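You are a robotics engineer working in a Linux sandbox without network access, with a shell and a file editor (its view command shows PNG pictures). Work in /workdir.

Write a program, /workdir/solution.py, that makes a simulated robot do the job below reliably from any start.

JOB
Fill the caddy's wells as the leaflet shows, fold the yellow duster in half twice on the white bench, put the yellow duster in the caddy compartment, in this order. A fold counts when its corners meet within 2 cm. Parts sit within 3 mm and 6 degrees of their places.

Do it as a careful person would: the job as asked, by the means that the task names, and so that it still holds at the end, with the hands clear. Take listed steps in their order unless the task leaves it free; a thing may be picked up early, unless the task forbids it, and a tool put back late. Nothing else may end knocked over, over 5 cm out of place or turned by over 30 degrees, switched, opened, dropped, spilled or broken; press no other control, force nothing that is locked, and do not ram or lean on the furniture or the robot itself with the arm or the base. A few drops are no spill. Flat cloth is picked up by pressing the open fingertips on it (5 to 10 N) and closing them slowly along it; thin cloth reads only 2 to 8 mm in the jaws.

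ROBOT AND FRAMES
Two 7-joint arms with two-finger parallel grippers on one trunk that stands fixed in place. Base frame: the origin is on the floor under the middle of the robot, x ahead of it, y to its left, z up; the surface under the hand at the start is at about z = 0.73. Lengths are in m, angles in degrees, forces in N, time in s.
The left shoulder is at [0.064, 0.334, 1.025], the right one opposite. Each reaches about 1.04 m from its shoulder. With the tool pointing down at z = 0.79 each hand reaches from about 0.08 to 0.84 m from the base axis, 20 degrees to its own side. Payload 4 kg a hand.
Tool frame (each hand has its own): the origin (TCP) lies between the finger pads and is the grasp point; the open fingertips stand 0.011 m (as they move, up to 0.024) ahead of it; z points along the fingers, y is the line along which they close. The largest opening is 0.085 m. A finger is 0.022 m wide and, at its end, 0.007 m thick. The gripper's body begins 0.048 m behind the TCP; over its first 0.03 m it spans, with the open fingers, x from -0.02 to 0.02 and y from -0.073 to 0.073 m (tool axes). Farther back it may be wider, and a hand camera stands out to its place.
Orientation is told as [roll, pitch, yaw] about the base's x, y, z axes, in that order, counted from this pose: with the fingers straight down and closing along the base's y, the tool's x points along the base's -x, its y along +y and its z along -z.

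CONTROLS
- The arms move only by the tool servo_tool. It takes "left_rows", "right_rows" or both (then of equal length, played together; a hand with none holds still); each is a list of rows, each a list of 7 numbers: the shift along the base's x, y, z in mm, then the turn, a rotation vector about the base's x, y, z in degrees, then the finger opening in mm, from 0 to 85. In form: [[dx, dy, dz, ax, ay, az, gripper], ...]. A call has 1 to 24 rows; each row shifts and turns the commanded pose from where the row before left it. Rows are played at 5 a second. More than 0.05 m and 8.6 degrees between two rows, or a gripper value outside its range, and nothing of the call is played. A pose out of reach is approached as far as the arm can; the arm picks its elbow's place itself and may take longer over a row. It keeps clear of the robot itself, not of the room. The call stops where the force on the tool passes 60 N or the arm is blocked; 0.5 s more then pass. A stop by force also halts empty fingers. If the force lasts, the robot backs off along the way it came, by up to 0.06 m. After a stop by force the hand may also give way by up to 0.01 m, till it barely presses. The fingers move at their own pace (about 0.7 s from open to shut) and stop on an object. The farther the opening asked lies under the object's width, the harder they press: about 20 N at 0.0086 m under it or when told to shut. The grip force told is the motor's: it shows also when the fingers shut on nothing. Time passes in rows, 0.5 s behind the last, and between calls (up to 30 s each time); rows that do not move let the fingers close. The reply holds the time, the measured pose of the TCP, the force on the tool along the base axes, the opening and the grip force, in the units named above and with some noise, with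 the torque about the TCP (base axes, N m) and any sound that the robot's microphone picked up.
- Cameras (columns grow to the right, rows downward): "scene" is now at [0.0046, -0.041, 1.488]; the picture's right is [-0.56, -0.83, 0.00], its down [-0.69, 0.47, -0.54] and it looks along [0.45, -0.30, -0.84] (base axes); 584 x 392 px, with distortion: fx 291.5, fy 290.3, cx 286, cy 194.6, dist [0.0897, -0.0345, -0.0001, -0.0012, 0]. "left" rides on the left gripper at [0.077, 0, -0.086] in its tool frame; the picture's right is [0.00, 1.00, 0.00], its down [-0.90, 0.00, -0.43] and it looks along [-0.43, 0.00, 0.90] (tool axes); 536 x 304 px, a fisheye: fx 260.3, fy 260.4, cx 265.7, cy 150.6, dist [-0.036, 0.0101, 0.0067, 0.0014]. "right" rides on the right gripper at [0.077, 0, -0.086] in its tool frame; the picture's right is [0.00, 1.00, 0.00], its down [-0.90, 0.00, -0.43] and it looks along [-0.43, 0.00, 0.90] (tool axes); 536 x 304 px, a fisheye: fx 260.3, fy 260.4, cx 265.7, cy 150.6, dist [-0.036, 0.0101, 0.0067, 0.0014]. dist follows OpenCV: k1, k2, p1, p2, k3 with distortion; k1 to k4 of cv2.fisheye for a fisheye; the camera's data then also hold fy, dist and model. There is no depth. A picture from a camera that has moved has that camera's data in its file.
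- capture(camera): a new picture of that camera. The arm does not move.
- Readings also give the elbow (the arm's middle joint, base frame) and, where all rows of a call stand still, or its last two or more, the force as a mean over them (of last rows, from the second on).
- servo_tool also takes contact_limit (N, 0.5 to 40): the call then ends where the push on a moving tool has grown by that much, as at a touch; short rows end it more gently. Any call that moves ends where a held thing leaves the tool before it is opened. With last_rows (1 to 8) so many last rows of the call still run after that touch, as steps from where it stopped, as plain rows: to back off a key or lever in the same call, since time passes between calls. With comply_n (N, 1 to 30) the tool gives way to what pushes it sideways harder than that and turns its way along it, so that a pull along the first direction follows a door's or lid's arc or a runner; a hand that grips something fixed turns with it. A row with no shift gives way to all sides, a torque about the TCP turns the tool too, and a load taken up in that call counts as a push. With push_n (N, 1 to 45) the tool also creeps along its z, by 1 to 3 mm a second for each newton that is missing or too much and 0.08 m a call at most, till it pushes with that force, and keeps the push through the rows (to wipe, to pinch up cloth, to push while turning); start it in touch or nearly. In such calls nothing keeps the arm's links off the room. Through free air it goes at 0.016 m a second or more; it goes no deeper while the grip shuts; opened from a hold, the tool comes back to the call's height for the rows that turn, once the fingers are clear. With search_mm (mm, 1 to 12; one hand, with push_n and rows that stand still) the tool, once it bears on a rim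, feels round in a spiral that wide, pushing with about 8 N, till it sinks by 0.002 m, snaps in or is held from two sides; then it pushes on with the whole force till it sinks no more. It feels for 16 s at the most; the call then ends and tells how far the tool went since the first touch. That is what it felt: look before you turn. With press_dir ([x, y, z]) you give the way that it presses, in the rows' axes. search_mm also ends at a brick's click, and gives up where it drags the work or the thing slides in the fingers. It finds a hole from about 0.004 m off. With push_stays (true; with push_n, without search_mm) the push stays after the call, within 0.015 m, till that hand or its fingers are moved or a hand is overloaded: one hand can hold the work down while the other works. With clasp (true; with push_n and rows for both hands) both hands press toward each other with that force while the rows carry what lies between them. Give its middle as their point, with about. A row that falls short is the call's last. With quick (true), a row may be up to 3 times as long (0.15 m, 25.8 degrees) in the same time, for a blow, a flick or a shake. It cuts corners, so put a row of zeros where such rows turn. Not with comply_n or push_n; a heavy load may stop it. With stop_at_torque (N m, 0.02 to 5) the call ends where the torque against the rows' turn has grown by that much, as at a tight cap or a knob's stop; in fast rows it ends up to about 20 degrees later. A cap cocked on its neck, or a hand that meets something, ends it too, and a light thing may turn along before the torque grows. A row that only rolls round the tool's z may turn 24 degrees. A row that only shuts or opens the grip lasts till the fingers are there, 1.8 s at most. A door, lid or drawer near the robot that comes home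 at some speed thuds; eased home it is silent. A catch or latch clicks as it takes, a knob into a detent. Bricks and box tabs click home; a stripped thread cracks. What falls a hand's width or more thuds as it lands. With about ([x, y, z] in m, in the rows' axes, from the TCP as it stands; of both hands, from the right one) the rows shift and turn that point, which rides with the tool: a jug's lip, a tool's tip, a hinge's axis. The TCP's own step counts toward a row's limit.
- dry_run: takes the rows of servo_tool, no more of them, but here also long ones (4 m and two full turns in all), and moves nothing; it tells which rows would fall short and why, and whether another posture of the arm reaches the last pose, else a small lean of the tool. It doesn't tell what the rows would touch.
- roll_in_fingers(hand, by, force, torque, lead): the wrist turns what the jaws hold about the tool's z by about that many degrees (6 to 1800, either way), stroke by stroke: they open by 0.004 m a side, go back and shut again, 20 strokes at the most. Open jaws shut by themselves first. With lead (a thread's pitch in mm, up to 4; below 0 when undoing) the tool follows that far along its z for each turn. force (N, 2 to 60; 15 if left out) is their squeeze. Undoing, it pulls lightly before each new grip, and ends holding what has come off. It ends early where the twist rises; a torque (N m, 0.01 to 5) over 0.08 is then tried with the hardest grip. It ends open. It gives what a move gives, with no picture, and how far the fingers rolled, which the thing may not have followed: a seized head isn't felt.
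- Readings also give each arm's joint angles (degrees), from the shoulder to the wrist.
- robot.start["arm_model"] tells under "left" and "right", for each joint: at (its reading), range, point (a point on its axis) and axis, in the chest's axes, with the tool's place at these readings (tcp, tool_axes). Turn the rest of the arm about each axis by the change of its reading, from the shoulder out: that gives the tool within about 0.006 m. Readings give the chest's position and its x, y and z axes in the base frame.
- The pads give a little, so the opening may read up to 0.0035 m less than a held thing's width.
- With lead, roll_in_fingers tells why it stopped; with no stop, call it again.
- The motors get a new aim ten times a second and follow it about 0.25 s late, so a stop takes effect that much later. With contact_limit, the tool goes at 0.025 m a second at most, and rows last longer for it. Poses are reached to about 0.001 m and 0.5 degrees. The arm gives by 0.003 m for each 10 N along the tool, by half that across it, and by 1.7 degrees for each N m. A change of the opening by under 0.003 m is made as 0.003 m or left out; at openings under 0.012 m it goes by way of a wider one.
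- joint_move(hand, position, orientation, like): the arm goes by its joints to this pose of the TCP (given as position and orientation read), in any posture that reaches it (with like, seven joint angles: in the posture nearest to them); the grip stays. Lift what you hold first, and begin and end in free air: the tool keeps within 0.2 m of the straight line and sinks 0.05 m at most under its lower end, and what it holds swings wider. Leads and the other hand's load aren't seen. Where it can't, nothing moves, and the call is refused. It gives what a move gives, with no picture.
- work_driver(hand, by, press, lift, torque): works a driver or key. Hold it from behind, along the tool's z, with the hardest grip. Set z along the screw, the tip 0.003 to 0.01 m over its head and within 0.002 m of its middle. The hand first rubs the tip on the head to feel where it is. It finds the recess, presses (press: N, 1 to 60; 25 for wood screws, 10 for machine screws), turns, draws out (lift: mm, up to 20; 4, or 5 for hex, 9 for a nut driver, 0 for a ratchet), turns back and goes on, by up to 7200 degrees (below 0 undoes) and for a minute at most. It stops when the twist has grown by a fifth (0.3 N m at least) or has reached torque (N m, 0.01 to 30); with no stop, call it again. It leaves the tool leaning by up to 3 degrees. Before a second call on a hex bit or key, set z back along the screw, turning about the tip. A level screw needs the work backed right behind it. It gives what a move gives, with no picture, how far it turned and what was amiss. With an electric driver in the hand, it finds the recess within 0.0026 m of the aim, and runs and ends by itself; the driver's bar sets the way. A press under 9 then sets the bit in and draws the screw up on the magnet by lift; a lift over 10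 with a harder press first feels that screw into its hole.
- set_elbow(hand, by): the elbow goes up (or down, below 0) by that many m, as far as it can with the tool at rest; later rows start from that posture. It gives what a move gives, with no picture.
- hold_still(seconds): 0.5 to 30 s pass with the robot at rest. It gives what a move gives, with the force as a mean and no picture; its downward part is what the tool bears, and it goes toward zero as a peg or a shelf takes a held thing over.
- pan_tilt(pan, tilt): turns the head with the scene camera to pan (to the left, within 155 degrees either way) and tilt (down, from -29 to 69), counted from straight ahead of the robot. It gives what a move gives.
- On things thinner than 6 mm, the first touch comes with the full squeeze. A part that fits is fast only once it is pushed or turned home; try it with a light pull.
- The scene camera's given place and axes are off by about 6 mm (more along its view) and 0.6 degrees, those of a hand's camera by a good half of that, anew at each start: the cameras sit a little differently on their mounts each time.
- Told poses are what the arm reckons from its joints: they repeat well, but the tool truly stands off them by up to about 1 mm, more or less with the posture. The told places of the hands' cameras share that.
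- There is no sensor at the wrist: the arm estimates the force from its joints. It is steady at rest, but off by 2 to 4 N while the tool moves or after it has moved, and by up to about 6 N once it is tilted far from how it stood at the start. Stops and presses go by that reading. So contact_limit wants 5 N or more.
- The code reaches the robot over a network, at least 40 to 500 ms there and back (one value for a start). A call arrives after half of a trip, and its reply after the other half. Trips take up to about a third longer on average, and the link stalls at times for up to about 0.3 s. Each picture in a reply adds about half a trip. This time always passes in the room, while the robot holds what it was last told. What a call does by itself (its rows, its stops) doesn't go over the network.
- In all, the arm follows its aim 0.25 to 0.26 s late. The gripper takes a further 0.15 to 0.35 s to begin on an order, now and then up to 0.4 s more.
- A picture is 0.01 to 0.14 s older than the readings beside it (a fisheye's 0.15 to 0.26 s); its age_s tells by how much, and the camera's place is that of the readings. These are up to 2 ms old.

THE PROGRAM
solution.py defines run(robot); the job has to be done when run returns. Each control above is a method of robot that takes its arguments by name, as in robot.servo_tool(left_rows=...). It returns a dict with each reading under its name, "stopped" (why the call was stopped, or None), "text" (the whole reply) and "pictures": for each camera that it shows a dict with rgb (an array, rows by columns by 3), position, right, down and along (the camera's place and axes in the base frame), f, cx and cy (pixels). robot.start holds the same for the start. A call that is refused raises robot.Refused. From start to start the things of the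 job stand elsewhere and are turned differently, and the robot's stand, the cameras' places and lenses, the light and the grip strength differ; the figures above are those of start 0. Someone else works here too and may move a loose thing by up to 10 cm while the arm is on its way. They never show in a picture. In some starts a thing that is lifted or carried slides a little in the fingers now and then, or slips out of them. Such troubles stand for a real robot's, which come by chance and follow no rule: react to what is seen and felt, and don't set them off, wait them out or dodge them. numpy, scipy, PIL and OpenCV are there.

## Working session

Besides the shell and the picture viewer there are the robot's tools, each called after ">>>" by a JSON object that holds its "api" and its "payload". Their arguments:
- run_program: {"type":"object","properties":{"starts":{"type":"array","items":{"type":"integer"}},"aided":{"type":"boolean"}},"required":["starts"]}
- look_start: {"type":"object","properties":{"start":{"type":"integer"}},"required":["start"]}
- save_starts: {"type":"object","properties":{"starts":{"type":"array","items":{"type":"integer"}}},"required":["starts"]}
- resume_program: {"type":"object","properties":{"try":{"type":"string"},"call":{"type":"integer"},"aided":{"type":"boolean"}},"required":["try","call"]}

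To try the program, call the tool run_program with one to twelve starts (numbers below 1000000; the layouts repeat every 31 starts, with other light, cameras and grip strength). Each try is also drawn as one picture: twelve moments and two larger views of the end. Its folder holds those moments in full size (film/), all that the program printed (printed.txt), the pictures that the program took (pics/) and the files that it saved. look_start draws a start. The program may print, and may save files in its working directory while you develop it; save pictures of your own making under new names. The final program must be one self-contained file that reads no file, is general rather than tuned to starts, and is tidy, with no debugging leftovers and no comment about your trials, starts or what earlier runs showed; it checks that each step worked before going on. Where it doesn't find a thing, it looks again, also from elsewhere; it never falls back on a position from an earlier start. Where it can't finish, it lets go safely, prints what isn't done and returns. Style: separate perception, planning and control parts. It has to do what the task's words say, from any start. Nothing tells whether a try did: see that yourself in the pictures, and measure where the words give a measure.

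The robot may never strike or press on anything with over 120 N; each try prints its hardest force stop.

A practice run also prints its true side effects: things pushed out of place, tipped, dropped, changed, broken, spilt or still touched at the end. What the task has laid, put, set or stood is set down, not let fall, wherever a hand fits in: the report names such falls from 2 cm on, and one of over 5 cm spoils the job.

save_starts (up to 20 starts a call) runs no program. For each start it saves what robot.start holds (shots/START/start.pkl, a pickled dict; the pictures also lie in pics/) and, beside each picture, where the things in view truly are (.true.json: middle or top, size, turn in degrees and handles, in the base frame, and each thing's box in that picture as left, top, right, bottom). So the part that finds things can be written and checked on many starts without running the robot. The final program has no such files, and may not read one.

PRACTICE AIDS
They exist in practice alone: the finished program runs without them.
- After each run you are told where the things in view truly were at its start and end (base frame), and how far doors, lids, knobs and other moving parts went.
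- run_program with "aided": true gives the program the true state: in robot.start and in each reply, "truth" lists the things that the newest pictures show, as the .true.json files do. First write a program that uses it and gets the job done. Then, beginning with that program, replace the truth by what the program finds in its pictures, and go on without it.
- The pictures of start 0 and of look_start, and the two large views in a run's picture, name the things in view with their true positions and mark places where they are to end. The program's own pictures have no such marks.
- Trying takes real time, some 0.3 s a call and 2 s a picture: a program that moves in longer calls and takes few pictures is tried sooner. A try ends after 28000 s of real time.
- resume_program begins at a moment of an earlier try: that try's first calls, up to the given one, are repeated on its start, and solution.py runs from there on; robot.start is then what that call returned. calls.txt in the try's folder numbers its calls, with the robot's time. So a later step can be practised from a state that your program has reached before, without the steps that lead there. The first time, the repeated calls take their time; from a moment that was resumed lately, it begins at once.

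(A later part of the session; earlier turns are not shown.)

```bash
cd /workdir && cat src/00_head.py src/10_geometry.py src/20_hand.py src/30_things.py
```

```text
"""Fill the caddy's wells as the leaflet shows, fold the duster twice and stow it."""

import copy
import functools
import itertools
from collections import namedtuple

import cv2
import numpy as np
from scipy import ndimage, optimize
from scipy.spatial.transform import Rotation
# --------------------------------------------------------------------------------------
# Geometry
# --------------------------------------------------------------------------------------

UP = np.array([0.0, 0.0, 1.0])
Pose = namedtuple("Pose", "p R")


def unit(v):
    v = np.asarray(v, float)
    return v / np.maximum(np.linalg.norm(v, axis=-1, keepdims=True), 1e-12)


def length(v):
    return np.linalg.norm(v, axis=-1)


def level(point, height=0.0):
    """The same place at another height."""
    point = np.asarray(point, float)
    return np.concatenate([point[..., :2], np.full(point.shape[:-1] + (1,), height)], axis=-1)


def wrap(angle):
    return (angle + np.pi) % (2 * np.pi) - np.pi


def heading(v):
    return np.arctan2(v[1], v[0])


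def along(angle):
    return np.stack([np.cos(angle), np.sin(angle), np.zeros_like(angle)], axis=-1)


def turn(vector):
    return Rotation.from_rotvec(vector).as_matrix()


def turn_vector(R):
    return Rotation.from_matrix(R).as_rotvec()


def upright(x, y, z, yaw):
    return Pose(np.array([x, y, z], float), turn(UP * yaw))


def place(frame, local):
    """Points of a frame, told in the frame that it stands in."""
    return frame.p + np.asarray(local, float) @ frame.R.T


def local_to(frame, points):
    return (np.asarray(points, float) - frame.p) @ frame.R


def compose(outer, inner):
    return Pose(place(outer, inner.p), outer.R @ inner.R)


def inverse(frame):
    return Pose(-frame.p @ frame.R, frame.R.T)


def moved(pose, by):
    return Pose(pose.p + by, pose.R)


def lattice(*axes):
    """All points of a grid, the first axis running down the rows."""
    return np.stack(np.meshgrid(*map(np.atleast_1d, axes), indexing="ij"), axis=-1).squeeze()


def circle(centre, radius, count):
    """Points and tangents of a level circle, anticlockwise from above."""
    spokes = along(np.linspace(0, 2 * np.pi, count, endpoint=False))
    return centre + radius * spokes, np.cross(UP, spokes)


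def segment(start, end, count):
    start, end = np.asarray(start, float), np.asarray(end, float)
    shares = (np.arange(count)[:, None] + 0.5) / count
    return start + shares * (end - start), np.tile(unit(end - start), (count, 1))


def polygon(corners, count):
    return joined(segment(a, b, count) for a, b in zip(corners, np.roll(corners, -1, axis=0)))


def rectangle(x_range, y_range, z=0.0):
    (x0, x1), (y0, y1) = x_range, y_range
    return np.array([[x0, y0, z], [x1, y0, z], [x1, y1, z], [x0, y1, z]])


def within(frame, ranges, points, margin=0.0):
    """Which points lie over a rectangle of a frame, or within a margin of it."""
    local, (lows, highs) = local_to(frame, points)[..., :2], np.transpose(ranges)
    return np.all((local > lows - margin) & (local < highs + margin), axis=-1)


def joined(curves):
    return tuple(np.concatenate(column) for column in zip(*curves))
# --------------------------------------------------------------------------------------
# The robot's shape and reach
# --------------------------------------------------------------------------------------

HANDS = ("left", "right")
OTHER = {"left": "right", "right": "left"}
SHOULDER = {"left": np.array([0.06, 0.33, 1.025]), "right": np.array([0.06, -0.33, 1.025])}
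WRIST_BACK = 0.31
STRETCH = (0.28, 0.703)
ROLL_LIMIT = np.radians(158)
WIDE_OPEN = 0.085
FINGER_HALF_WIDTH = 0.011
FINGER_THICKNESS = 0.007


def fingertip(opening):
    """How far the fingertips stand ahead of the TCP."""
    return np.sqrt(0.0575 ** 2 - (opening / 2 - 0.0057) ** 2) - 0.033


def hand_links(opening):
    """The hand as four-sided prisms in the tool frame, each as two faces of four corners."""
    y, z = opening / 2, fingertip(opening)
    swing = np.arcsin((y - 0.0057) / 0.0575)
    ky, kz = 0.0306 + 0.0317 * np.sin(swing + 1.0), -0.0835 + 0.0317 * np.cos(swing + 1.0)
    finger = [
        (0.011, [(y, z), (y + 0.007, z), (y + 0.007, z - 0.04), (y, z - 0.04)]),
        (0.008, [(y, z - 0.006), (y + 0.012, z - 0.006), (y + 0.017, z - 0.04), (y, z - 0.04)]),
        (0.014, [(y + 0.002, z - 0.038), (y + 0.029, z - 0.043), (y + 0.029, z - 0.058), (y + 0.002, z - 0.058)]),
        (0.014, [(y + 0.020, z - 0.055), (y + 0.031, z - 0.046), (ky + 0.008, kz + 0.003), (ky - 0.006, kz - 0.006)]),
        (0.020, [(y + 0.001, z - 0.039), (y + 0.014, z - 0.042), (0.024, -0.080), (0.005, -0.074)]),
    ]
    links = [[[(x, side * v, w) for v, w in section] for x in (-half, half)]
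             for half, section in finger for side in (-1, 1)]
    blocks = [((-0.038, 0.038), 0.043, -0.066), ((0.03, 0.105), 0.027, -0.06)]
    links += [[rectangle(xs, (-half, half), w) for w in (front, -0.13)] for xs, half, front in blocks]
    return np.array(links)


@functools.lru_cache(maxsize=None)
def hand_skin(opening):
    """Points on the hand and the wrist, close enough together that no part fits between them."""
    points = [circle(UP * z, 0.048, 18)[0] for z in np.arange(-0.13, -0.37, -0.03)]
    for one, other in hand_links(opening):
        for k in range(4):
            for a, b in ((one[k], one[k - 1]), (other[k], other[k - 1]), (one[k], other[k]), (one[k], other[k - 1])):
                points.append(np.linspace(a, b, int(length(b - a) / 0.011) + 2))
    return np.unique(np.concatenate(points).round(4), axis=0)


def tool_frame(side, tilt=0.0):
    """Fingers down with the camera toward `side`; a positive tilt (degrees) points them that way too."""
    x, tilt = unit(level(side)), np.radians(tilt)
    return np.column_stack([x * np.cos(tilt) + UP * np.sin(tilt), np.cross(x, UP),
                            x * np.sin(tilt) - UP * np.cos(tilt)])


def swing_and_twist(R):
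    """The turn that leans the tool out of the vertical, and the heading of its camera."""
    axis = np.cross(-UP, R[:, 2])
    swing = unit(axis) * np.arctan2(length(axis), -R[2, 2])
    return swing, heading(turn(-swing) @ R[:, 0])


def shoulder_to_wrist(hand, pose):
    return pose.p - WRIST_BACK * pose.R[:, 2] - SHOULDER[hand]


def wrist_roll(hand, pose):
    return wrap(swing_and_twist(pose.R)[1] - heading(shoulder_to_wrist(hand, pose)))


def in_reach(hand, pose):
    return STRETCH[0] <= length(shoulder_to_wrist(hand, pose)) <= STRETCH[1]


def can_take(hand, pose):
    return in_reach(hand, pose) and abs(wrist_roll(hand, pose)) < ROLL_LIMIT


def leaned_into_reach(hand, point, R, local=(0.0, 0.0, 0.0)):
    """The pose that puts a point of the tool on `point`, leaning from R no more than the reach asks."""
    pose = Pose(point - R @ local, R)
    arm = shoulder_to_wrist(hand, pose)
    axis = unit(np.cross(R[:, 2], arm)) * (1 if length(arm) > STRETCH[1] else -1)
    for lean in np.radians(np.arange(0.5, 60, 0.5)):
        if in_reach(hand, pose):
            break
        leaned = turn(axis * lean) @ R
        pose = Pose(point - leaned @ local, leaned)
    return pose
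# --------------------------------------------------------------------------------------
# The things of the job. Each has a frame with x toward its back, y to its left and z up.
# Colours are told as shares of the bench's white.
# --------------------------------------------------------------------------------------

BENCH_TOP = 0.73
BENCH_DEPTH, BENCH_WIDTH = 0.60, 0.73
BOARD_TOP = BENCH_TOP + 0.009
BOARD = ((-0.165, 0.165), (-0.13, 0.13))

CADDY_TOP = BOARD_TOP + 0.026
CADDY_FLOOR = CADDY_TOP - 0.020
CADDY_SIDE = 0.24
CADDY_TOP_FACE = ((-0.12, 0.12), (-0.12, 0.12))
COMPARTMENT = ((-0.1121, 0.0606), (-0.1123, 0.1123))
Well = namedtuple("Well", "centre radius")
WELLS = [Well(np.array([0.0921, y, 0.0]), radius) for y, radius in
         ((0.090, 0.0208), (0.038, 0.0158), (-0.010, 0.0158), (-0.054, 0.0138), (-0.096, 0.0118))]
WELL_DEPTH = 0.018
WOOD = (0.80, 0.62, 0.44)

LEAFLET_WIDTH, LEAFLET_HEIGHT, LEAFLET_LEAN = 0.42, 0.30, np.radians(28)
PLAN_SIDE, PLAN_CENTRE = 0.093, (-0.152, 0.067)
PLAN_BROWN = (0.60, 0.44, 0.29)

DUSTER_SIDE = 0.25
YELLOW = (0.88, 0.72, 0.23)

WHITE, CHARCOAL, STEEL, PURPLE = (0.9, 0.9, 0.9), (0.24, 0.24, 0.25), (0.62, 0.62, 0.6), (0.5, 0.33, 0.52)
ORANGE, BLUE, GREEN = (0.86, 0.45, 0.15), (0.22, 0.35, 0.62), (0.15, 0.29, 0.2)
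RED, BRISTLE = (0.5, 0.15, 0.15), (0.4, 0.32, 0.26)

# A part is round. Its frame stands on the middle of its foot, with the label toward -x.
# profile: (radius, height) from the foot up; bands: (up to this height, colour); label: (from, to, colour);
# waist: the height at which it is best taken when it lies.
Part = namedtuple("Part", "name profile bands label waist")
BOTTLE = ((0.0137, 0.0), (0.015, 0.001), (0.015, 0.0526), (0.0137, 0.0558), (0.0086, 0.0621), (0.0084, 0.0753))
POT = ((0.0185, 0.0), (0.02, 0.001), (0.02, 0.0314), (0.0207, 0.0317), (0.0207, 0.0416), (0.0191, 0.0436))
TUBE = ((0.013, 0.0), (0.0133, 0.068))
BRUSH = ((0.0105, 0.0), (0.011, 0.040), (0.0102, 0.047), (0.0136, 0.0643), (0.011, 0.0692))
PARTS = (
    Part("green wax pot", POT, ((0.032, GREEN), (1.0, CHARCOAL)), (0.010, 0.0256, WHITE), 0.034),
    Part("orange polish bottle", BOTTLE, ((1.0, ORANGE),), (0.022, 0.040, WHITE), 0.034),
    Part("blue polish bottle", BOTTLE, ((1.0, BLUE),), (0.022, 0.040, WHITE), 0.034),
    Part("white swab tube", TUBE, ((1.0, WHITE),), (0.0425, 0.045, PURPLE), 0.038),
    Part("red buffing brush", BRUSH, ((0.039, RED), (0.047, STEEL), (1.0, BRISTLE)), None, 0.029),
)
LABEL_ARC = np.radians(144)


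def height_of(part):
    return part.profile[-1][1]


def radius_of(part, height=None):
    """The part's radius at a height, or else its largest."""
    radii, heights = np.transpose(part.profile)
    return radii.max() if height is None else np.interp(height, heights, radii, left=0.0, right=0.0)


def stub_of(part, depth=WELL_DEPTH):
    """What shows of a part that stands this deep in a well."""
    return part._replace(profile=((radius_of(part, depth), depth), *(ring for ring in part.profile if ring[1] > depth)))


def middle_of(part, pose):
    return place(pose, UP * height_of(part) / 2)


def colour_of(part, height):
    return next(colour for top, colour in part.bands if height <= top)


@functools.lru_cache(maxsize=None)
def part_skin(part, spacing=0.0025):
    heights = np.linspace(part.profile[0][1], height_of(part), int(height_of(part) / spacing) + 1)
    rings = [(z, radius_of(part, z)) for z in heights]
    rings += [(z, r) for z in heights[[0, -1]] for r in np.arange(0, radius_of(part, z), spacing)]
    return np.concatenate([circle(UP * z, r, int(2 * np.pi * r / spacing) + 1)[0] for z, r in rings])


class Scene:
    """Where the things were last seen. `filled` lists the parts that stand in the wells, in the wells' order."""

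    def __init__(self, bench, caddy, leaflet):
        self.bench, self.caddy, self.leaflet = bench, caddy, leaflet
        self.board = None
        self.parts, self.filled = {}, []

    def missing(self):
        return [part for part in PARTS if part not in self.parts]

    def empty_wells(self):
        return range(len(self.filled), len(WELLS))

    def seat(self, index):
        """The pose of a part that stands in this well."""
        return Pose(level(place(self.caddy, WELLS[index].centre), CADDY_TOP - WELL_DEPTH), self.caddy.R)

    def move_caddy(self, caddy):
        self.caddy = caddy
        self.parts.update({part: self.seat(index) for index, part in enumerate(self.filled)})

    def bodies(self, without=()):
        """Points on what shows of each part."""
        return [place(pose, part_skin(stub_of(part) if part in self.filled else part, 0.008))
                for part, pose in self.parts.items() if part not in without]

    def ground(self, points, margin=0.0):
        """The height of the bench, the board or the caddy at these points, or within a margin of them."""
        height = np.where(True if self.board is None else within(self.board, BOARD, points, margin), BOARD_TOP, BENCH_TOP)
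        height = np.where(within(self.caddy, CADDY_TOP_FACE, points, margin), CADDY_TOP, height)
        return np.where(within(self.caddy, COMPARTMENT, points, -margin), CADDY_FLOOR, height)
```

```bash
cd /workdir && cat src/80_rig.py src/82_bench.py src/57_duster.py; cat exp/dbg.py exp/cl.py exp/c1.py exp/p1.py
```

```text
# --------------------------------------------------------------------------------------
# Control: the arms and their cameras
# --------------------------------------------------------------------------------------

MOST_ROWS = 24
DOWN = [0.0, 0.0, -1.0]


class Setback(Exception):
    """A step did not work; the message tells which."""


class Rig:
    """Both arms, with what they read and what they were last told."""

    def __init__(self, robot):
        self.robot = robot
        self._read(robot.start)
        self.aim = dict(self.pose)
        self.opening = {hand: min(self.width(hand), WIDE_OPEN) for hand in HANDS}
        self.mount = {hand: np.zeros(6) for hand in HANDS}
        self.at_rest = True

    def _read(self, reply):
        self.reply = reply
        self.pose = {hand: Pose(np.array(reply[hand + "_position"]),
                                Rotation.from_euler("xyz", reply[hand + "_orientation"], degrees=True).as_matrix()
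                                * [-1.0, 1.0, -1.0]) for hand in HANDS}

    def width(self, hand):
        return self.reply[hand + "_gripper_width"]

    def force(self, hand):
        return np.array(self.reply[hand + "_ft_force"])

    def last_joint(self, hand):
        return np.radians(self.reply[hand + "_joint angles"][6]) * (-1 if hand == "left" else 1)

    def wait(self, seconds=0.5):
        self._read(self.robot.hold_still(seconds=seconds))

    def turn_head(self, pan, tilt):
        self._read(self.robot.pan_tilt(pan=pan, tilt=tilt))
        self.wait()

    def rest(self):
        """Waits until neither the arms nor the fingers move."""
        for _ in range(6):
            if self.at_rest:
                break
            before = {hand: (self.pose[hand], self.width(hand)) for hand in HANDS}
            self.wait()
            self.at_rest = all(length(self.pose[hand].p - pose.p) < 0.0008 and abs(self.width(hand) - width) < 0.0005
                               and length(turn_vector(self.pose[hand].R @ pose.R.T)) < 0.006
                               for hand, (pose, width) in before.items())

    def settle(self, *hands):
        """In free air: takes the poses reached as the ones to go on from."""
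        self.rest()
        self.aim.update({hand: self.pose[hand] for hand in hands})

    def view_of(self, camera, picture):
        if camera not in HANDS:
            return View(picture)
        return View(picture, self.pose[camera], self.width(camera), self.mount[camera])

    def look(self, camera):
        self.rest()
        return self.view_of(camera, self.robot.capture(camera=camera)["pictures"][camera])

    def _rows(self, hand, track):
        lasts = [self.aim[hand]] + [pose for pose, _ in track]
        return [np.r_[(pose.p - last.p) * 1000, np.degrees(turn_vector(pose.R @ last.R.T)), opening * 1000].tolist()
                for last, (pose, opening) in zip(lasts, track)]

    def _astray(self, hands):
        return any(length(self.pose[hand].p - self.aim[hand].p) > 0.009
                   or length(turn_vector(self.pose[hand].R @ self.aim[hand].R.T)) > 0.08 for hand in hands)

    def play(self, tracks, **options):
        """Plays lists of (pose, opening) by hand, and tells why they were stopped, if they were."""
        for first in range(0, max(map(len, tracks.values())), MOST_ROWS):
            piece = {hand: (track + track[-1:] * MOST_ROWS * 4)[first:min(first + MOST_ROWS, max(map(len, tracks.values())))]
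                     for hand, track in tracks.items()}
            self._read(self.robot.servo_tool(**{hand + "_rows": self._rows(hand, piece[hand]) for hand in piece}, **options))
            self.at_rest = False
            for hand in piece:
                self.aim[hand], self.opening[hand] = piece[hand][-1]
            stopped = self.reply["stopped"]
            if not stopped and "push_n" not in options and self._astray(tracks):
                self.rest()
                stopped = "the arm fell short" if self._astray(tracks) else None
            if stopped:
                self.aim.update({hand: self.pose[hand] for hand in tracks})
                return stopped
        return None

    def follow(self, ways, opening=None, **options):
        """Plays lists of poses by hand, with one more row at the end for the arm to catch up."""
        return self.play({hand: [(pose, self.opening[hand] if opening is None else opening) for pose in way + way[-1:]]
                          for hand, way in ways.items()}, **options)

    def move(self, goals, step=ROW_SHIFT, opening=None, **options):
        """Straight to nearby poses."""
        return self.follow({hand: in_rows([self.aim[hand], goal], step) for hand, goal in goals.items()}, opening, **options)

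    def shift(self, hands, by, step=ROW_SHIFT, **options):
        return self.move({hand: moved(self.aim[hand], by) for hand in hands}, step, **options)

    def grip(self, hands, opening, rows=2, **options):
        return self.play({hand: [(self.aim[hand], opening)] * rows for hand in hands}, **options)

    def press(self, hands, force, rows=2, **options):
        """Creeps straight down until the tools push with this force, and goes on from where they end."""
        self.play({hand: [(self.aim[hand], self.opening[hand])] * rows for hand in hands}, push_n=force, press_dir=DOWN, **options)
        self.aim.update({hand: self.pose[hand] for hand in hands})

    def corrected(self, hand, goal):
        """The aim for a nearby pose, allowing for what the arm at rest now misses its aim by."""
        aim, pose = self.aim[hand], self.pose[hand]
        return Pose(goal.p + aim.p - pose.p, goal.R @ pose.R.T @ aim.R)

    def would_reach(self, ways):
        """Whether the robot expects to follow these lists of poses from where it stands."""
        count = max(map(len, ways.values()))
        picks = np.unique(np.linspace(0, count - 1, MOST_ROWS).round().astype(int))
        rows = {hand + "_rows": self._rows(hand, [(way[min(k, len(way) - 1)], self.opening[hand]) for k in picks])
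                for hand, way in ways.items()}
        return not any("would fall short" in key for key in self.robot.dry_run(**rows))
# --------------------------------------------------------------------------------------
# Control: getting about the bench and looking at it
# --------------------------------------------------------------------------------------

LOOK_HEIGHT = 0.92
SURVEY = ((0.02, 0.02), (0.02, 0.17), (0.12, 0.31), (0.0, 0.32), (-0.13, 0.32))
WIDER_SURVEY = ((-0.2, 0.15), (-0.15, 0.0), (-0.17, -0.2), (0.0, -0.2), (-0.05, 0.15), (0.2, 0.32), (-0.2, 0.32))


class Bench:
    """The robot at the bench: what it knows of the scene, and the moves that keep clear of it."""

    def __init__(self, robot):
        self.rig = Rig(robot)
        self.scene = None
        self.calibrated, self.parked = set(), set()
        self.hand = None

    def find_scene(self):
        """Finds the bench, the caddy and the leaflet, turning the head if the first pictures don't show them."""
        views = [self.rig.view_of(camera, picture) for camera, picture in self.rig.robot.start["pictures"].items()]
        for pan, tilt in ((0, 55), (40, 55), (-40, 55), (20, 68), (-20, 68), (None, None)):
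            bench = find_bench(views)
            things = bench and (find_caddy(views, bench), find_leaflet(views, bench))
            if things and None not in things:
                self.scene = Scene(bench, *things)
                return
            if pan is not None:
                self.rig.turn_head(pan, tilt)
                views.append(self.rig.look("scene"))
        raise Setback("the bench, the caddy and the leaflet were not all found")

    def way(self, hand, start, goal, joint, load=None):
        """Rows from start to goal. `load` is a held part with its pose in the tool frame."""
        skin = hand_skin(round(self.rig.opening[hand], 3) if load is None else opening_for(load[0], 0.0))
        if load is not None:
            skin = np.vstack([skin, place(load[1], part_skin(load[0], 0.008))])
        return route(Terrain(self.scene, TRAVEL_MARGIN, TRAVEL_MARGIN, load and load[0]), hand, start, goal, skin, joint)

    def travel(self, hand, goal, opening=None, load=None):
        rig = self.rig
        if opening is not None and abs(opening - rig.opening[hand]) > 0.001:
            rig.grip([hand], opening)
        rows = self.way(hand, rig.aim[hand], goal, rig.last_joint(hand), load)
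        self.parked.discard(hand)
        stopped = "no free way" if rows is None else rig.follow({hand: rows})
        if stopped:
            raise Setback(f"the {hand} hand did not get there: {stopped}")

    def park(self, hand):
        if hand not in self.parked:
            self.travel(hand, parking(hand, self.scene.bench))
            self.parked.add(hand)

    def use(self, hand):
        """Makes room for a hand, and the first time finds how its camera sits."""
        self.park(OTHER[hand])
        self.hand = hand
        if hand not in self.calibrated:
            self.calibrate(hand)

    def calibrate(self, hand):
        rig, scene = self.rig, self.scene
        point = level(place(scene.caddy, [0.06, 0.0, 0.0]), 0.87)
        rolls = np.radians([135, 45, -45, -135]) * (1 if wrist_roll(hand, rig.aim[hand]) > 0 else -1)
        views = []
        for roll in rolls:
            side = along(heading(point - SHOULDER[hand]) + roll)
            self.travel(hand, leaned_into_reach(hand, point, tool_frame(side)), WIDE_OPEN)
            views.append(rig.look(hand).without(scene.bodies()))
        caddy, fit = calibrate(views, scene.caddy, scene.empty_wells())
        if share_found(fit) < 0.5:
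            caddy, fit = calibrate(views, find_caddy(views, scene.bench) or caddy, scene.empty_wells())
        if share_found(fit) < 0.5:
            raise Setback("the caddy was not found from close by")
        scene.move_caddy(caddy)
        rig.mount[hand] = fit.values[4:]
        self.calibrated.add(hand)
        return [view.mounted(rig.mount[hand]) for view in views]

    def follow_caddy(self, view):
        """Brings the caddy's pose up to date from a hand's view, with the head's help if it has been moved.

        Tells how far it stood from where it was last seen.
        """
        scene, before = self.scene, self.scene.caddy
        caddy, fit = refine_caddy([view.without(scene.bodies())], before, scene.empty_wells())
        if share_found(fit) < 0.5:
            scene.move_caddy(find_caddy([view, self.rig.look("scene")], scene.bench, before) or before)
            caddy, fit = refine_caddy([view.without(scene.bodies())], scene.caddy, scene.empty_wells(), (12, 8, 5, 3, 2, 2))
        scene.move_caddy(caddy if share_found(fit) >= 0.5 else before)
        if share_found(fit) < 0.5:
            raise Setback("the caddy was not found")
        return length(place(caddy, rectangle(*CADDY_TOP_FACE)) - place(before, rectangle(*CADDY_TOP_FACE))).max()

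    def look_over(self, point, height=LOOK_HEIGHT, local=(0.0, 0.0, 0.0)):
        """A view with a point of the tool over a point, and with the camera to the left or the right if that can be."""
        hand, now = self.hand, self.rig.aim[self.hand]
        terrain = Terrain(self.scene, TRAVEL_MARGIN, TRAVEL_MARGIN)

        def cost(pose):
            roll = wrist_roll(hand, pose)
            return (abs(roll - wrist_roll(hand, now)) * 0.3 + 10 * (abs(roll) > ROLL_LIMIT) + 4 * length(swing_and_twist(pose.R)[0])
                    + 30 * max(terrain.lift(pose, hand_skin(WIDE_OPEN)), 0) + abs(pose.R[:, 0] @ self.scene.bench.R[:, 0]))

        pose = min((leaned_into_reach(hand, level(point, height), tool_frame(along(angle)), local) for angle in HEADINGS[::2]), key=cost)
        lift = max(terrain.lift(pose, hand_skin(WIDE_OPEN)), 0)
        if lift < 0.15:
            self.travel(hand, leaned_into_reach(hand, pose.p + UP * lift, pose.R), WIDE_OPEN)
        return self.rig.look(hand)

    def nearer_hand(self, point):
        return min(HANDS, key=lambda hand: abs(length(level(point - SHOULDER[hand])) - 0.4))

    def survey(self):
        """Looks the bench over, and tells the order of the parts that the leaflet shows."""
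        scene = self.scene
        self.hand = self.nearer_hand(place(scene.bench, [0.0, 0.12, 0.0]))
        self.park(OTHER[self.hand])
        views = self.calibrate(self.hand)
        order = None
        for back, side in ((0.04, 0.0), (0.07, 0.06), (0.07, -0.06), (0.12, 0.0)):
            views.append(self.look_over(place(scene.leaflet, [-back, PLAN_CENTRE[0] + side, 0.0]), 0.91))
            scene.leaflet = find_leaflet(views, scene.bench) or scene.leaflet
            order = read_plan(views, scene.leaflet)
            if order:
                break
        else:
            raise Setback("the leaflet could not be read")
        views += [self.look_over(place(scene.bench, [*stop, 0.0])) for stop in SURVEY]
        scene.bench = refine_bench(views, scene.bench)
        scene.board = find_board(views, scene.bench, scene.caddy)
        self.search(views)
        return order

    def search(self, views, first=()):
        """Looks for the parts whose places aren't known, from these points first and then all over the bench."""
        scene = self.scene
        stops = [*first, *(place(scene.bench, [*stop, 0.0]) for stop in (SURVEY if len(first) else ()) + WIDER_SURVEY)]
        while True:
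            if len(views) > 1:
                find_parts(views, scene, scene.missing())
            if not scene.missing():
                return
            if not stops:
                raise Setback("not found: " + ", ".join(part.name for part in scene.missing()))
            views.append(self.look_over(stops.pop(0)))

    def look_again(self, part):
        """Forgets where a part was, and looks for it, first round that place."""
        last = self.scene.parts.pop(part).p
        ahead, left = self.scene.bench.R.T[:2]
        self.search([], [last + 0.05 * left, last - 0.05 * left, last - 0.06 * ahead])
# --------------------------------------------------------------------------------------
# Perception: the duster
# --------------------------------------------------------------------------------------

DIAGONALS = rectangle((-1.0, 1.0), (-1.0, 1.0))
# The duster at one stage of folding: its depth and width, and the height of its top.
Stage = namedtuple("Stage", "depth width top")
FLAT = Stage(DUSTER_SIDE, DUSTER_SIDE, BENCH_TOP + 0.001)
HALVED = Stage(0.118, DUSTER_SIDE, BENCH_TOP + 0.002)
QUARTERED = Stage(0.120, 0.125, BENCH_TOP + 0.004)
STOWED = QUARTERED._replace(top=CADDY_FLOOR + 0.004)
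# corners: near right, far right, far left, near left; shown: which of them were in plain view, not inferred;
# area: which cells of the bench's grid are yellow (1), are not (0) or were not seen (nan).
Sheet = namedtuple("Sheet", "corners shown area")


def yellowness(view):
    return np.clip(likeness(view.colour, YELLOW, 0.9) * 3 - 0.25, 0, 1)


def bench_grid(scene):
    return Grid(scene.bench, (-0.34, 0.2), (-0.4, 0.4), 0.00125)


def yellow_area(views, scene, stage):
    """The largest yellow patch, seen from above."""
    hiding = scene.bodies() + [caddy_box(scene.caddy)] * (stage is not STOWED)
    yellow = bench_grid(scene).paint([view.without(hiding) for view in views], map(yellowness, views), stage.top, np.nan)
    patches = cv2.morphologyEx((yellow > 0.5).astype(np.uint8), cv2.MORPH_OPEN, np.ones((2, 2), np.uint8), anchor=(0, 0))
    groups, _ = ndimage.label(cv2.dilate(patches, np.ones((21, 21), np.uint8)))
    largest = np.argmax(np.bincount((groups * patches).ravel(), minlength=2)[1:]) + 1
    return np.where(np.isnan(yellow), np.nan, ndimage.binary_fill_holes((groups == largest) & (yellow > 0.5)))


def corner_of(grid, area, direction, among=True):
    """The yellow that lies farthest in a direction, and whether all around it was seen."""
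    reach = np.where((area == 1) & among, grid.points @ unit(direction), -np.inf)
    corner = grid.points[reach >= reach.max() - 0.0012].mean(axis=0) + 0.003 * unit(direction)
    return level(corner, BENCH_TOP), not np.isnan(area[length(grid.points - corner) < 0.008]).any()


def find_duster(views, scene, stage):
    """The duster as these views show it; None if they show next to nothing of it."""
    grid, area = bench_grid(scene), yellow_area(views, scene, stage)
    if np.nansum(area) * grid.cell ** 2 < 0.003:
        return None
    _, _, angle = cv2.minAreaRect(grid.local[area == 1][:, :2].astype(np.float32))
    axes = grid.frame.R @ turn(UP * wrap(4 * np.radians(angle)) / 4)
    corners, shown = map(np.array, zip(*(corner_of(grid, area, axes @ diagonal) for diagonal in DIAGONALS)))
    if shown.sum() >= 2:
        model = DIAGONALS * [stage.depth / 2, stage.width / 2, 0.0]
        model, middle = model - model[shown].mean(axis=0), corners[shown].mean(axis=0)
        yaw = np.arctan2(np.cross(model, corners - middle)[shown, 2].sum(), np.sum((model * (corners - middle))[shown]))
        corners[~shown] = place(upright(*middle, yaw), model)[~shown]
    return Sheet(corners, shown, area)


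def frame_of(corners):
    """The frame in the middle of four corners."""
    left = corners[2] + corners[3] - corners[0] - corners[1]
    return upright(*corners.mean(axis=0), heading(left) - np.pi / 2)


def lies_as_before(sheet, before):
    """Whether the duster is where it was, in all that was seen both times."""
    differ, common = (cv2.erode(cells.astype(np.uint8), np.ones((4, 4), np.uint8)).sum()
                      for cells in (abs(sheet.area - before.area) == 1, sheet.area + before.area == 2))
    return differ < 0.02 * common


def size_errors(sheet, stage):
    """By how much the right, far, left and near sides are longer than they should be."""
    return length(sheet.corners - np.roll(sheet.corners, -1, axis=0)) - [stage.depth, stage.width] * 2


def yellow_reach(view, starts, direction, most):
    """How far the yellow reaches from these points on the bench along a direction; nan if the view doesn't show it."""
    steps = np.arange(0, most, 0.0005)
    yellow, shown = view.sample(yellowness(view), starts[:, None] + steps[:, None] * direction)
    last = np.argmax(np.cumsum((yellow - 0.5) * shown, axis=1), axis=1)
    clear = [steps[k] for k, row in zip(last, shown) if 4 <= k < len(steps) - 5 and row[k - 4:k + 5].all()]
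    return np.median(clear) if len(clear) > 1 else np.nan


def flanks(view, anchor, inward):
    """How far the duster reaches to either side of a pinch on its middle line."""
    starts = anchor + np.outer(np.linspace(-0.008, 0.012, 7), inward)
    return np.array([0.06 + yellow_reach(view, starts + 0.06 * side, side, 0.09) for side in np.outer([1, -1], np.cross(inward, UP))])
import os as _os, pickle as _pk, time as _time, traceback as _tb
START=int(_os.getcwd().split('start')[-1].split('_')[0]) if 'start' in _os.getcwd() else 0
_LOG=open('log.txt','w'); _RIG=[None]; TRUTH={}
def log(*a):
    with np.printoptions(precision=4,suppress=True,linewidth=220): print('%6.1f'%(_RIG[0].reply['time'] if _RIG[0] else 0),*a,file=_LOG,flush=True)
class _Spy:
    def __init__(s,r): s._r=r; s.n=0; s.last=r.start; s._t(r.start)
    def _t(s,o): TRUTH.update({t['name']:t for t in o.get('truth',[])})
    def __getattr__(s,k):
        f=getattr(s._r,k)
        if k in('start','Refused'): return f
        def call(**a):
            s.n+=1; o=f(**a); s.last=o; s._t(o)
            if o.get('stopped'): log('STOP',s.n,k,o['stopped'][:110])
            if k=='dry_run' and any('would fall short' in x for x in o): log('DRY',s.n,o['text'][:260].replace('\n',' '))
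            if 'sound' in o['text'].lower() or 'thud' in o['text'].lower(): log('SOUND',s.n,[l for l in o['text'].split('\n') if 'sound' in l.lower() or 'thud' in l.lower()])
            return o
        return call
_init=Rig.__init__
def _init2(s,r): _init(s,r); _RIG[0]=s
Rig.__init__=_init2
_view=Rig.view_of
def _view2(s,camera,picture):
    v=_view(s,camera,picture); v.tag='%03d_%s'%(s.robot.n,camera)
    import inspect
    _pk.dump(dict(pic={k:x for k,x in picture.items()},tool=None if v.tool is None else tuple(v.tool),opening=v.opening,mount=s.mount.get(camera),truth=s.robot.last.get('truth'),time=s.reply['time'],
                  by=[f.function for f in inspect.stack()[1:6]]),open('v_'+v.tag+'.pkl','wb'))
    return v
Rig.view_of=_view2
_play=Rig.play
def _play2(s,tracks,**o):
    r=_play(s,tracks,**o)
    if r and 'fell short' in r: log('SHORT',s.robot.n,[(h,s.pose[h].p,tracks[h][-1][0].p,np.round(s.reply[h+'_joint angles'])) for h in tracks],s.reply['text'][:200].replace('\n',' '))
    return r
Rig.play=_play2
_run=globals().get('run')
def run(robot):
    try: (globals().get('run2') or _run)(_Spy(robot))
    except Exception: log('EXC',_tb.format_exc()[-700:].replace('\n',' | '))
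    log('END cpu',round(_time.process_time()))
_sb=Setback.__init__
def _sb2(s,*a): _sb(s,*a); log('SETBACK',*a)
Setback.__init__=_sb2
_B=[None]
def MM(p):
    b=_B[0].scene.bench; return ' '.join('(%d %d)'%tuple(np.round(x[:2]*1000)) for x in local_to(b,np.reshape(p,(-1,3))))
def rel(tag,pinches=None):
    B=_B[0]; d={t['name']:t for t in B.rig.robot.last.get('truth',[])}.get('yellow duster') if 'pictures' in B.rig.robot.last and B.rig.robot.last['pictures'] else None
    if not d:
        o=B.rig.robot.capture(camera='right'); B.rig.view_of('right',o['pictures']['right']); d={t['name']:t for t in o.get('truth',[])}.get('yellow duster')
    if not d: log('REL',tag,'not seen'); return
    c0=np.array(d['own_corners']); c=local_to(B.scene.bench,c0)*1000; D=np.linalg.norm(c[:,None]-c[None],axis=2); x=''
    if pinches: x=[int(round(abs((c0[k]-pinches[h].anchor)@pinches[h].inward)*1000)) for h in HANDS for k in sorted(sorted(range(4),key=lambda k:length(c0[k]-pinches[h].anchor))[:2],key=lambda k:-c[k,0])]
    if tag=='fold1': x='gap %d'%np.sort(D,axis=1)[:,1].max()
    log('REL',tag,' '.join('(%d %d %d)'%tuple(np.round(v)) for v in c),'max',round(D.max()),'top',round(d['top_z']*1000-730),x)
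def truth_bench(robot):
    B=Bench(robot); _B[0]=B; B.find_scene(); S=B.scene; T=TRUTH
    t=T['white bench']; S.bench=upright(*t['top'][:2],BENCH_TOP,np.radians(t['yaw']+90))
    t=T.get('polishing project board'); S.board=upright(*t['centre'][:2],BOARD_TOP,np.radians(t['yaw']+90)) if t else Pose(place(S.bench,[-.095,.18,0]),S.bench.R)
    for p in PARTS:
        t=T.get(p.name); S.parts[p]=upright(*t['centre'][:2],t['centre'][2]-height_of(p)/2,0) if t else upright(*place(S.bench,[0.1,0.33,0]),0)
    return B
VAR={0:(0,0.005,(0.5,0.12),0.003,0.038),1:(0.003,0.005,(0.12,),0.001,0.038),9:(0,0.0,(0.5,0.12),0.001,0.038),17:(0.003,0.0,(0.12,),0.003,0.030),
     2:(0.003,0.005,(0.5,0.12),0.001,0.030),3:(0,0.005,(0.12,),0.003,0.030),5:(0.003,0.005,(0.5,0.12),0.003,0.038),6:(0,0.0,(0.12,),0.001,0.030),
     10:(0.003,0.0,(0.5,0.12),0.001,0.048),13:(0,0.005,(0.3,),0.002,0.048),24:(0.005,0.005,(0.3,),0.002,0.024),29:(0.005,0.0,(0.3,),0.0,0.038)}
RIDGE_BACK,OVERSHOOT,WIPES,ROLL_STEP,ROLL_HOOK=VAR[START%31]
def run2(robot):
    log('VAR',VAR[START%31]); B=truth_bench(robot); F=Folder(B)
    F.fold_once(); F.fold_again(); F.stow(); log('DONE')
_rng=np.random.default_rng(START)
def OFF(tool):
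    if START not in (0,3,9): return np.zeros(3)
    v=along(_rng.uniform(0,6.28))*0.0026; log('OFF',v@tool_frame(tool.R[:,0])*1000); return v
def run2(robot):
    B=Bench(robot); B.find_scene(); order=B.survey(); S=B.scene
    def err(p): t=TRUTH.get(p.name); return t and float(round(length(middle_of(p,S.parts[p])-t['centre'])*1000,1))
    log('SURVEY',[p.name[0] for p in order],[err(p) for p in PARTS],B.rig.mount[B.hand]*1000)
    F=Filler(B); _c=F.carry_out
    def co(t): log('MOVE',t.part.name,t.well,t.hand,round(t.cost,1),round(np.degrees(np.arcsin(t.pick.R[2,0]))),np.round(B.rig.reply[t.hand+'_joint angles'])); _c(t)
    F.carry_out=co
    for p in order: F.fill(p)
    log('DONE')
```

```bash
cd /workdir && cat src/85_fill.py
```

```text
# --------------------------------------------------------------------------------------
# Control: filling the wells
# --------------------------------------------------------------------------------------

TOUCH = 6.0
SIGHT_HEIGHT = 0.022


class Filler:
    """Moves the parts, one transfer at a time. `hold` is the pose in the tool frame of the part in the fingers."""

    def __init__(self, bench):
        self.bench, self.rig, self.scene = bench, bench.rig, bench.scene
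        self.part = self.hand = self.hold = None

    def fill(self, part):
        """Puts a part in the next well."""
        for _ in range(12):
            transfer = self.choose(part)
            self.part, self.hand = transfer.part, transfer.hand
            try:
                self.carry_out(transfer)
            except Setback as setback:
                print(f"{transfer.part.name}: {setback}")
                self.get_rid()
                self.bench.look_again(transfer.part)
                if length(self.scene.parts[part].p - self.scene.seat(len(self.scene.filled)).p) < 0.006:
                    self.confirm(part, self.bench.look_over(self.scene.parts[part].p, 0.86))
            if part in self.scene.filled:
                return
        raise Setback(f"the {part.name} would not go into its well")

    def choose(self, part):
        """The cheapest next transfer that the robot expects to be able to follow."""
        rig, bench = self.rig, self.bench
        rolls = {hand: wrist_roll(hand, rig.aim[hand]) for hand in HANDS}
        hand_costs = {hand: 1.0 * (hand != bench.hand) + 0.5 * (hand not in bench.calibrated) for hand in HANDS}
        for transfer in next_transfers(self.scene, part, rolls, hand_costs)[:8]:
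            hand = transfer.hand
            bench.use(hand)
            there = bench.way(hand, rig.aim[hand], transfer.pick, rig.last_joint(hand))
            onward = bench.way(hand, transfer.pick, transfer.put, wrist_roll(hand, transfer.pick))
            if there and onward and rig.would_reach({hand: there}) and rig.would_reach({hand: there + onward}):
                return transfer
        raise Setback(f"there is no way to take the {part.name}")

    def carry_out(self, transfer):
        if not self.take(transfer.pick):
            return
        if transfer.well is None:
            self.set_down(transfer.put)
        else:
            self.insert(transfer.put, transfer.well)
        self.let_go()
        if transfer.well is None:
            self.check_put()
        elif not self.confirm(self.part, self.rig.look(self.hand)):
            raise Setback("it does not sit in its well")

    def over(self, tool):
        """The tool raised so that its fingertips are clear of the part."""
        top = place(self.scene.parts[self.part], part_skin(self.part, 0.008))[:, 2].max()
        lowest = place(tool, hand_skin(opening_for(self.part, FINGER_PLAY)))[:, 2].min()
        return moved(tool, UP * (top + 0.012 - lowest))

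    def take(self, pick):
        """Grips the part and lifts it, unless it stands a little otherwise than was planned for."""
        rig, scene, part, hand = self.rig, self.scene, self.part, self.hand
        planned = scene.parts[part]
        self.bench.travel(hand, self.over(pick), opening_for(part, FINGER_PLAY))
        pose, score = check_part([rig.look(hand)], scene, part, planned)
        log('TAKE',part.name,round(score,2),(pose.p-planned.p)*1000)
        if score < SURE * 0.8:
            raise Setback("it is not where it was seen")
        scene.parts[part] = pose = settled(scene, part, pose)
        shift = level(middle_of(part, pose) - middle_of(part, planned))
        if length(shift) > 0.004 or pose.R[:, 2] @ planned.R[:, 2] < np.cos(np.radians(7)):
            return False
        aim = rig.corrected(hand, moved(pick, shift))
        rig.move({hand: self.over(aim)})
        if rig.move({hand: aim}, 0.005, contact_limit=TOUCH + 1):
            if rig.pose[hand].p[2] > pick.p[2] + 0.002:
                raise Setback("the fingers met something on the way down")
            rig.shift([hand], UP * 0.003)
        rig.grip([hand], 0.0, 1)
        rig.rest()
        self.hold = hold_of(rig.pose[hand], pose)
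        self.check_grip()
        rig.shift([hand], UP * 0.012, 0.006)
        self.check_grip()
        return True

    def holds(self):
        return self.hold is not None and -0.008 < self.rig.width(self.hand) - 2 * radius_of(self.part) < 0.002

    def check_grip(self):
        if not self.holds():
            raise Setback("it is not in the fingers")

    def carry_to(self, tool):
        """Takes the part to a pose of the tool and looks how it lies in the fingers and where the caddy is.

        Tells whether both are about as they were thought to be.
        """
        rig, scene, part, hand, before = self.rig, self.scene, self.part, self.hand, self.hold
        self.bench.travel(hand, tool, load=(part, before))
        self.check_grip()
        view = rig.look(hand)
        hold, share = find_held(view.without(scene.bodies(without=[part])), part, before)
        if share < 0.28:
            raise Setback("it could not be made out in the fingers")
        self.hold, scene.parts[part] = hold, compose(view.tool, hold)
        astray = self.bench.follow_caddy(view) if view.camera.R[2, 2] < -0.6 else 0.0
        log('SIGHT',round(share,2),(hold.p-before.p)*1000,round(hold_tilt(hold)-hold_tilt(before),1),round(astray*1000,1),rig.width(hand))
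        return astray < 0.005 and length(hold.p - before.p) < 0.006 and abs(hold_tilt(hold) - hold_tilt(before)) < 7

    def new_put(self, puts):
        roll = wrist_roll(self.hand, self.rig.aim[self.hand])
        cost, put = best_put(Clearance(self.scene, self.part), puts, self.hand, self.hold, roll)
        if not np.isfinite(cost):
            raise Setback("it can't be set down as it lies in the fingers")
        return put

    def set_down(self, put):
        """Lowers the part in the compartment until that bears it."""
        rig, scene, part, hand = self.rig, self.scene, self.part, self.hand
        lying = is_lying(scene.parts[part])
        for _ in range(3):
            if self.carry_to(moved(put, UP * SIGHT_HEIGHT)):
                break
            put = self.new_put(into_compartment(scene, part, lying))
        self.lower(SIGHT_HEIGHT + 0.01)
        self.check_grip()
        scene.parts[part] = compose(rig.pose[hand], self.hold)

    def lower(self, most):
        """Down until something bears the hand, and back till it barely presses."""
        if self.rig.shift([self.hand], -UP * most, 0.0025, contact_limit=TOUCH):
            self.rig.shift([self.hand], UP * 0.001)

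    def insert(self, put, well):
        """Sights the part on its well and lowers it; where it lands on the rim, it is felt into the well."""
        rig, scene, part, hand = self.rig, self.scene, self.part, self.hand

        def at(height):
            return tool_for(self.hold, moved(scene.seat(well), UP * (WELL_DEPTH + height)), swing_and_twist(put.R)[1])

        def depth():
            return CADDY_TOP - compose(rig.pose[hand], self.hold).p[2]

        for _ in range(5):
            if not self.carry_to(at(SIGHT_HEIGHT)):
                put = self.new_put(into_well(scene, well))
                continue
            rig.move({hand: moved(rig.corrected(hand, at(0.005)), OFF(at(0)))}, 0.01)
            rig.shift([hand], -UP * (WELL_DEPTH + 0.01), 0.0025, contact_limit=TOUCH + 1)
            log('DOWN',(compose(rig.pose[hand], self.hold).p-scene.seat(well).p)@tool_frame(at(0).R[:,0])*1000,rig.force(hand))
            for feeling in ({}, {"search_mm": 2.5}):
                if depth() < WELL_DEPTH - 0.003 and (depth() < WELL_DEPTH / 2 or not feeling):
                    rig.press([hand], 8, rows=8, **feeling)
                    log('FELT',feeling,(compose(rig.pose[hand], self.hold).p-scene.seat(well).p)@tool_frame(at(0).R[:,0])*1000,rig.force(hand))
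            self.check_grip()
            if depth() >= WELL_DEPTH / 2:
                rig.shift([hand], UP * 0.001)
                scene.parts[part] = scene.seat(well)
                return
            rig.shift([hand], UP * (max(depth(), 0.0) + 0.008), 0.004)
        raise Setback("it would not go into its well")

    def let_go(self):
        """Opens the fingers and raises them clear of the part."""
        rig, hand = self.rig, self.hand
        if rig.opening[hand] == 0.0:
            rig.grip([hand], opening_for(self.part, RELEASE_PLAY), 1)
        self.hold = None
        rig.settle(hand)
        rig.move({hand: leaned_into_reach(hand, rig.aim[hand].p + UP * 0.065, rig.aim[hand].R)}, 0.015)

    def get_rid(self):
        """Frees the hand: what it holds is set down in the compartment, or failing that right under it."""
        if self.holds():
            try:
                self.set_down(self.new_put(into_compartment(self.scene, self.part, False)))
            except Setback:
                self.lower(0.15 if self.holds() else 0.0)
        self.let_go()

    def check_put(self):
        """Sees that the part is where it was put in the compartment."""
        scene, part = self.scene, self.part
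        views = [self.rig.look(self.hand), self.bench.look_over(middle_of(part, scene.parts[part]))]
        pose, score = check_part(views, scene, part, scene.parts[part])
        log('PUT',part.name,round(score,2),(pose.p-scene.parts[part].p)*1000)
        if score < SURE * 0.8:
            raise Setback("it is not where it was put")
        scene.parts[part] = settled(scene, part, pose)

    def confirm(self, part, view):
        """Counts the part as done if the view shows it seated in the next well."""
        scene, well = self.scene, len(self.scene.filled)
        self.bench.follow_caddy(view)
        if is_seated([view], scene, part, well):
            scene.filled.append(part)
            scene.parts[part] = scene.seat(well)
        return part in scene.filled
```

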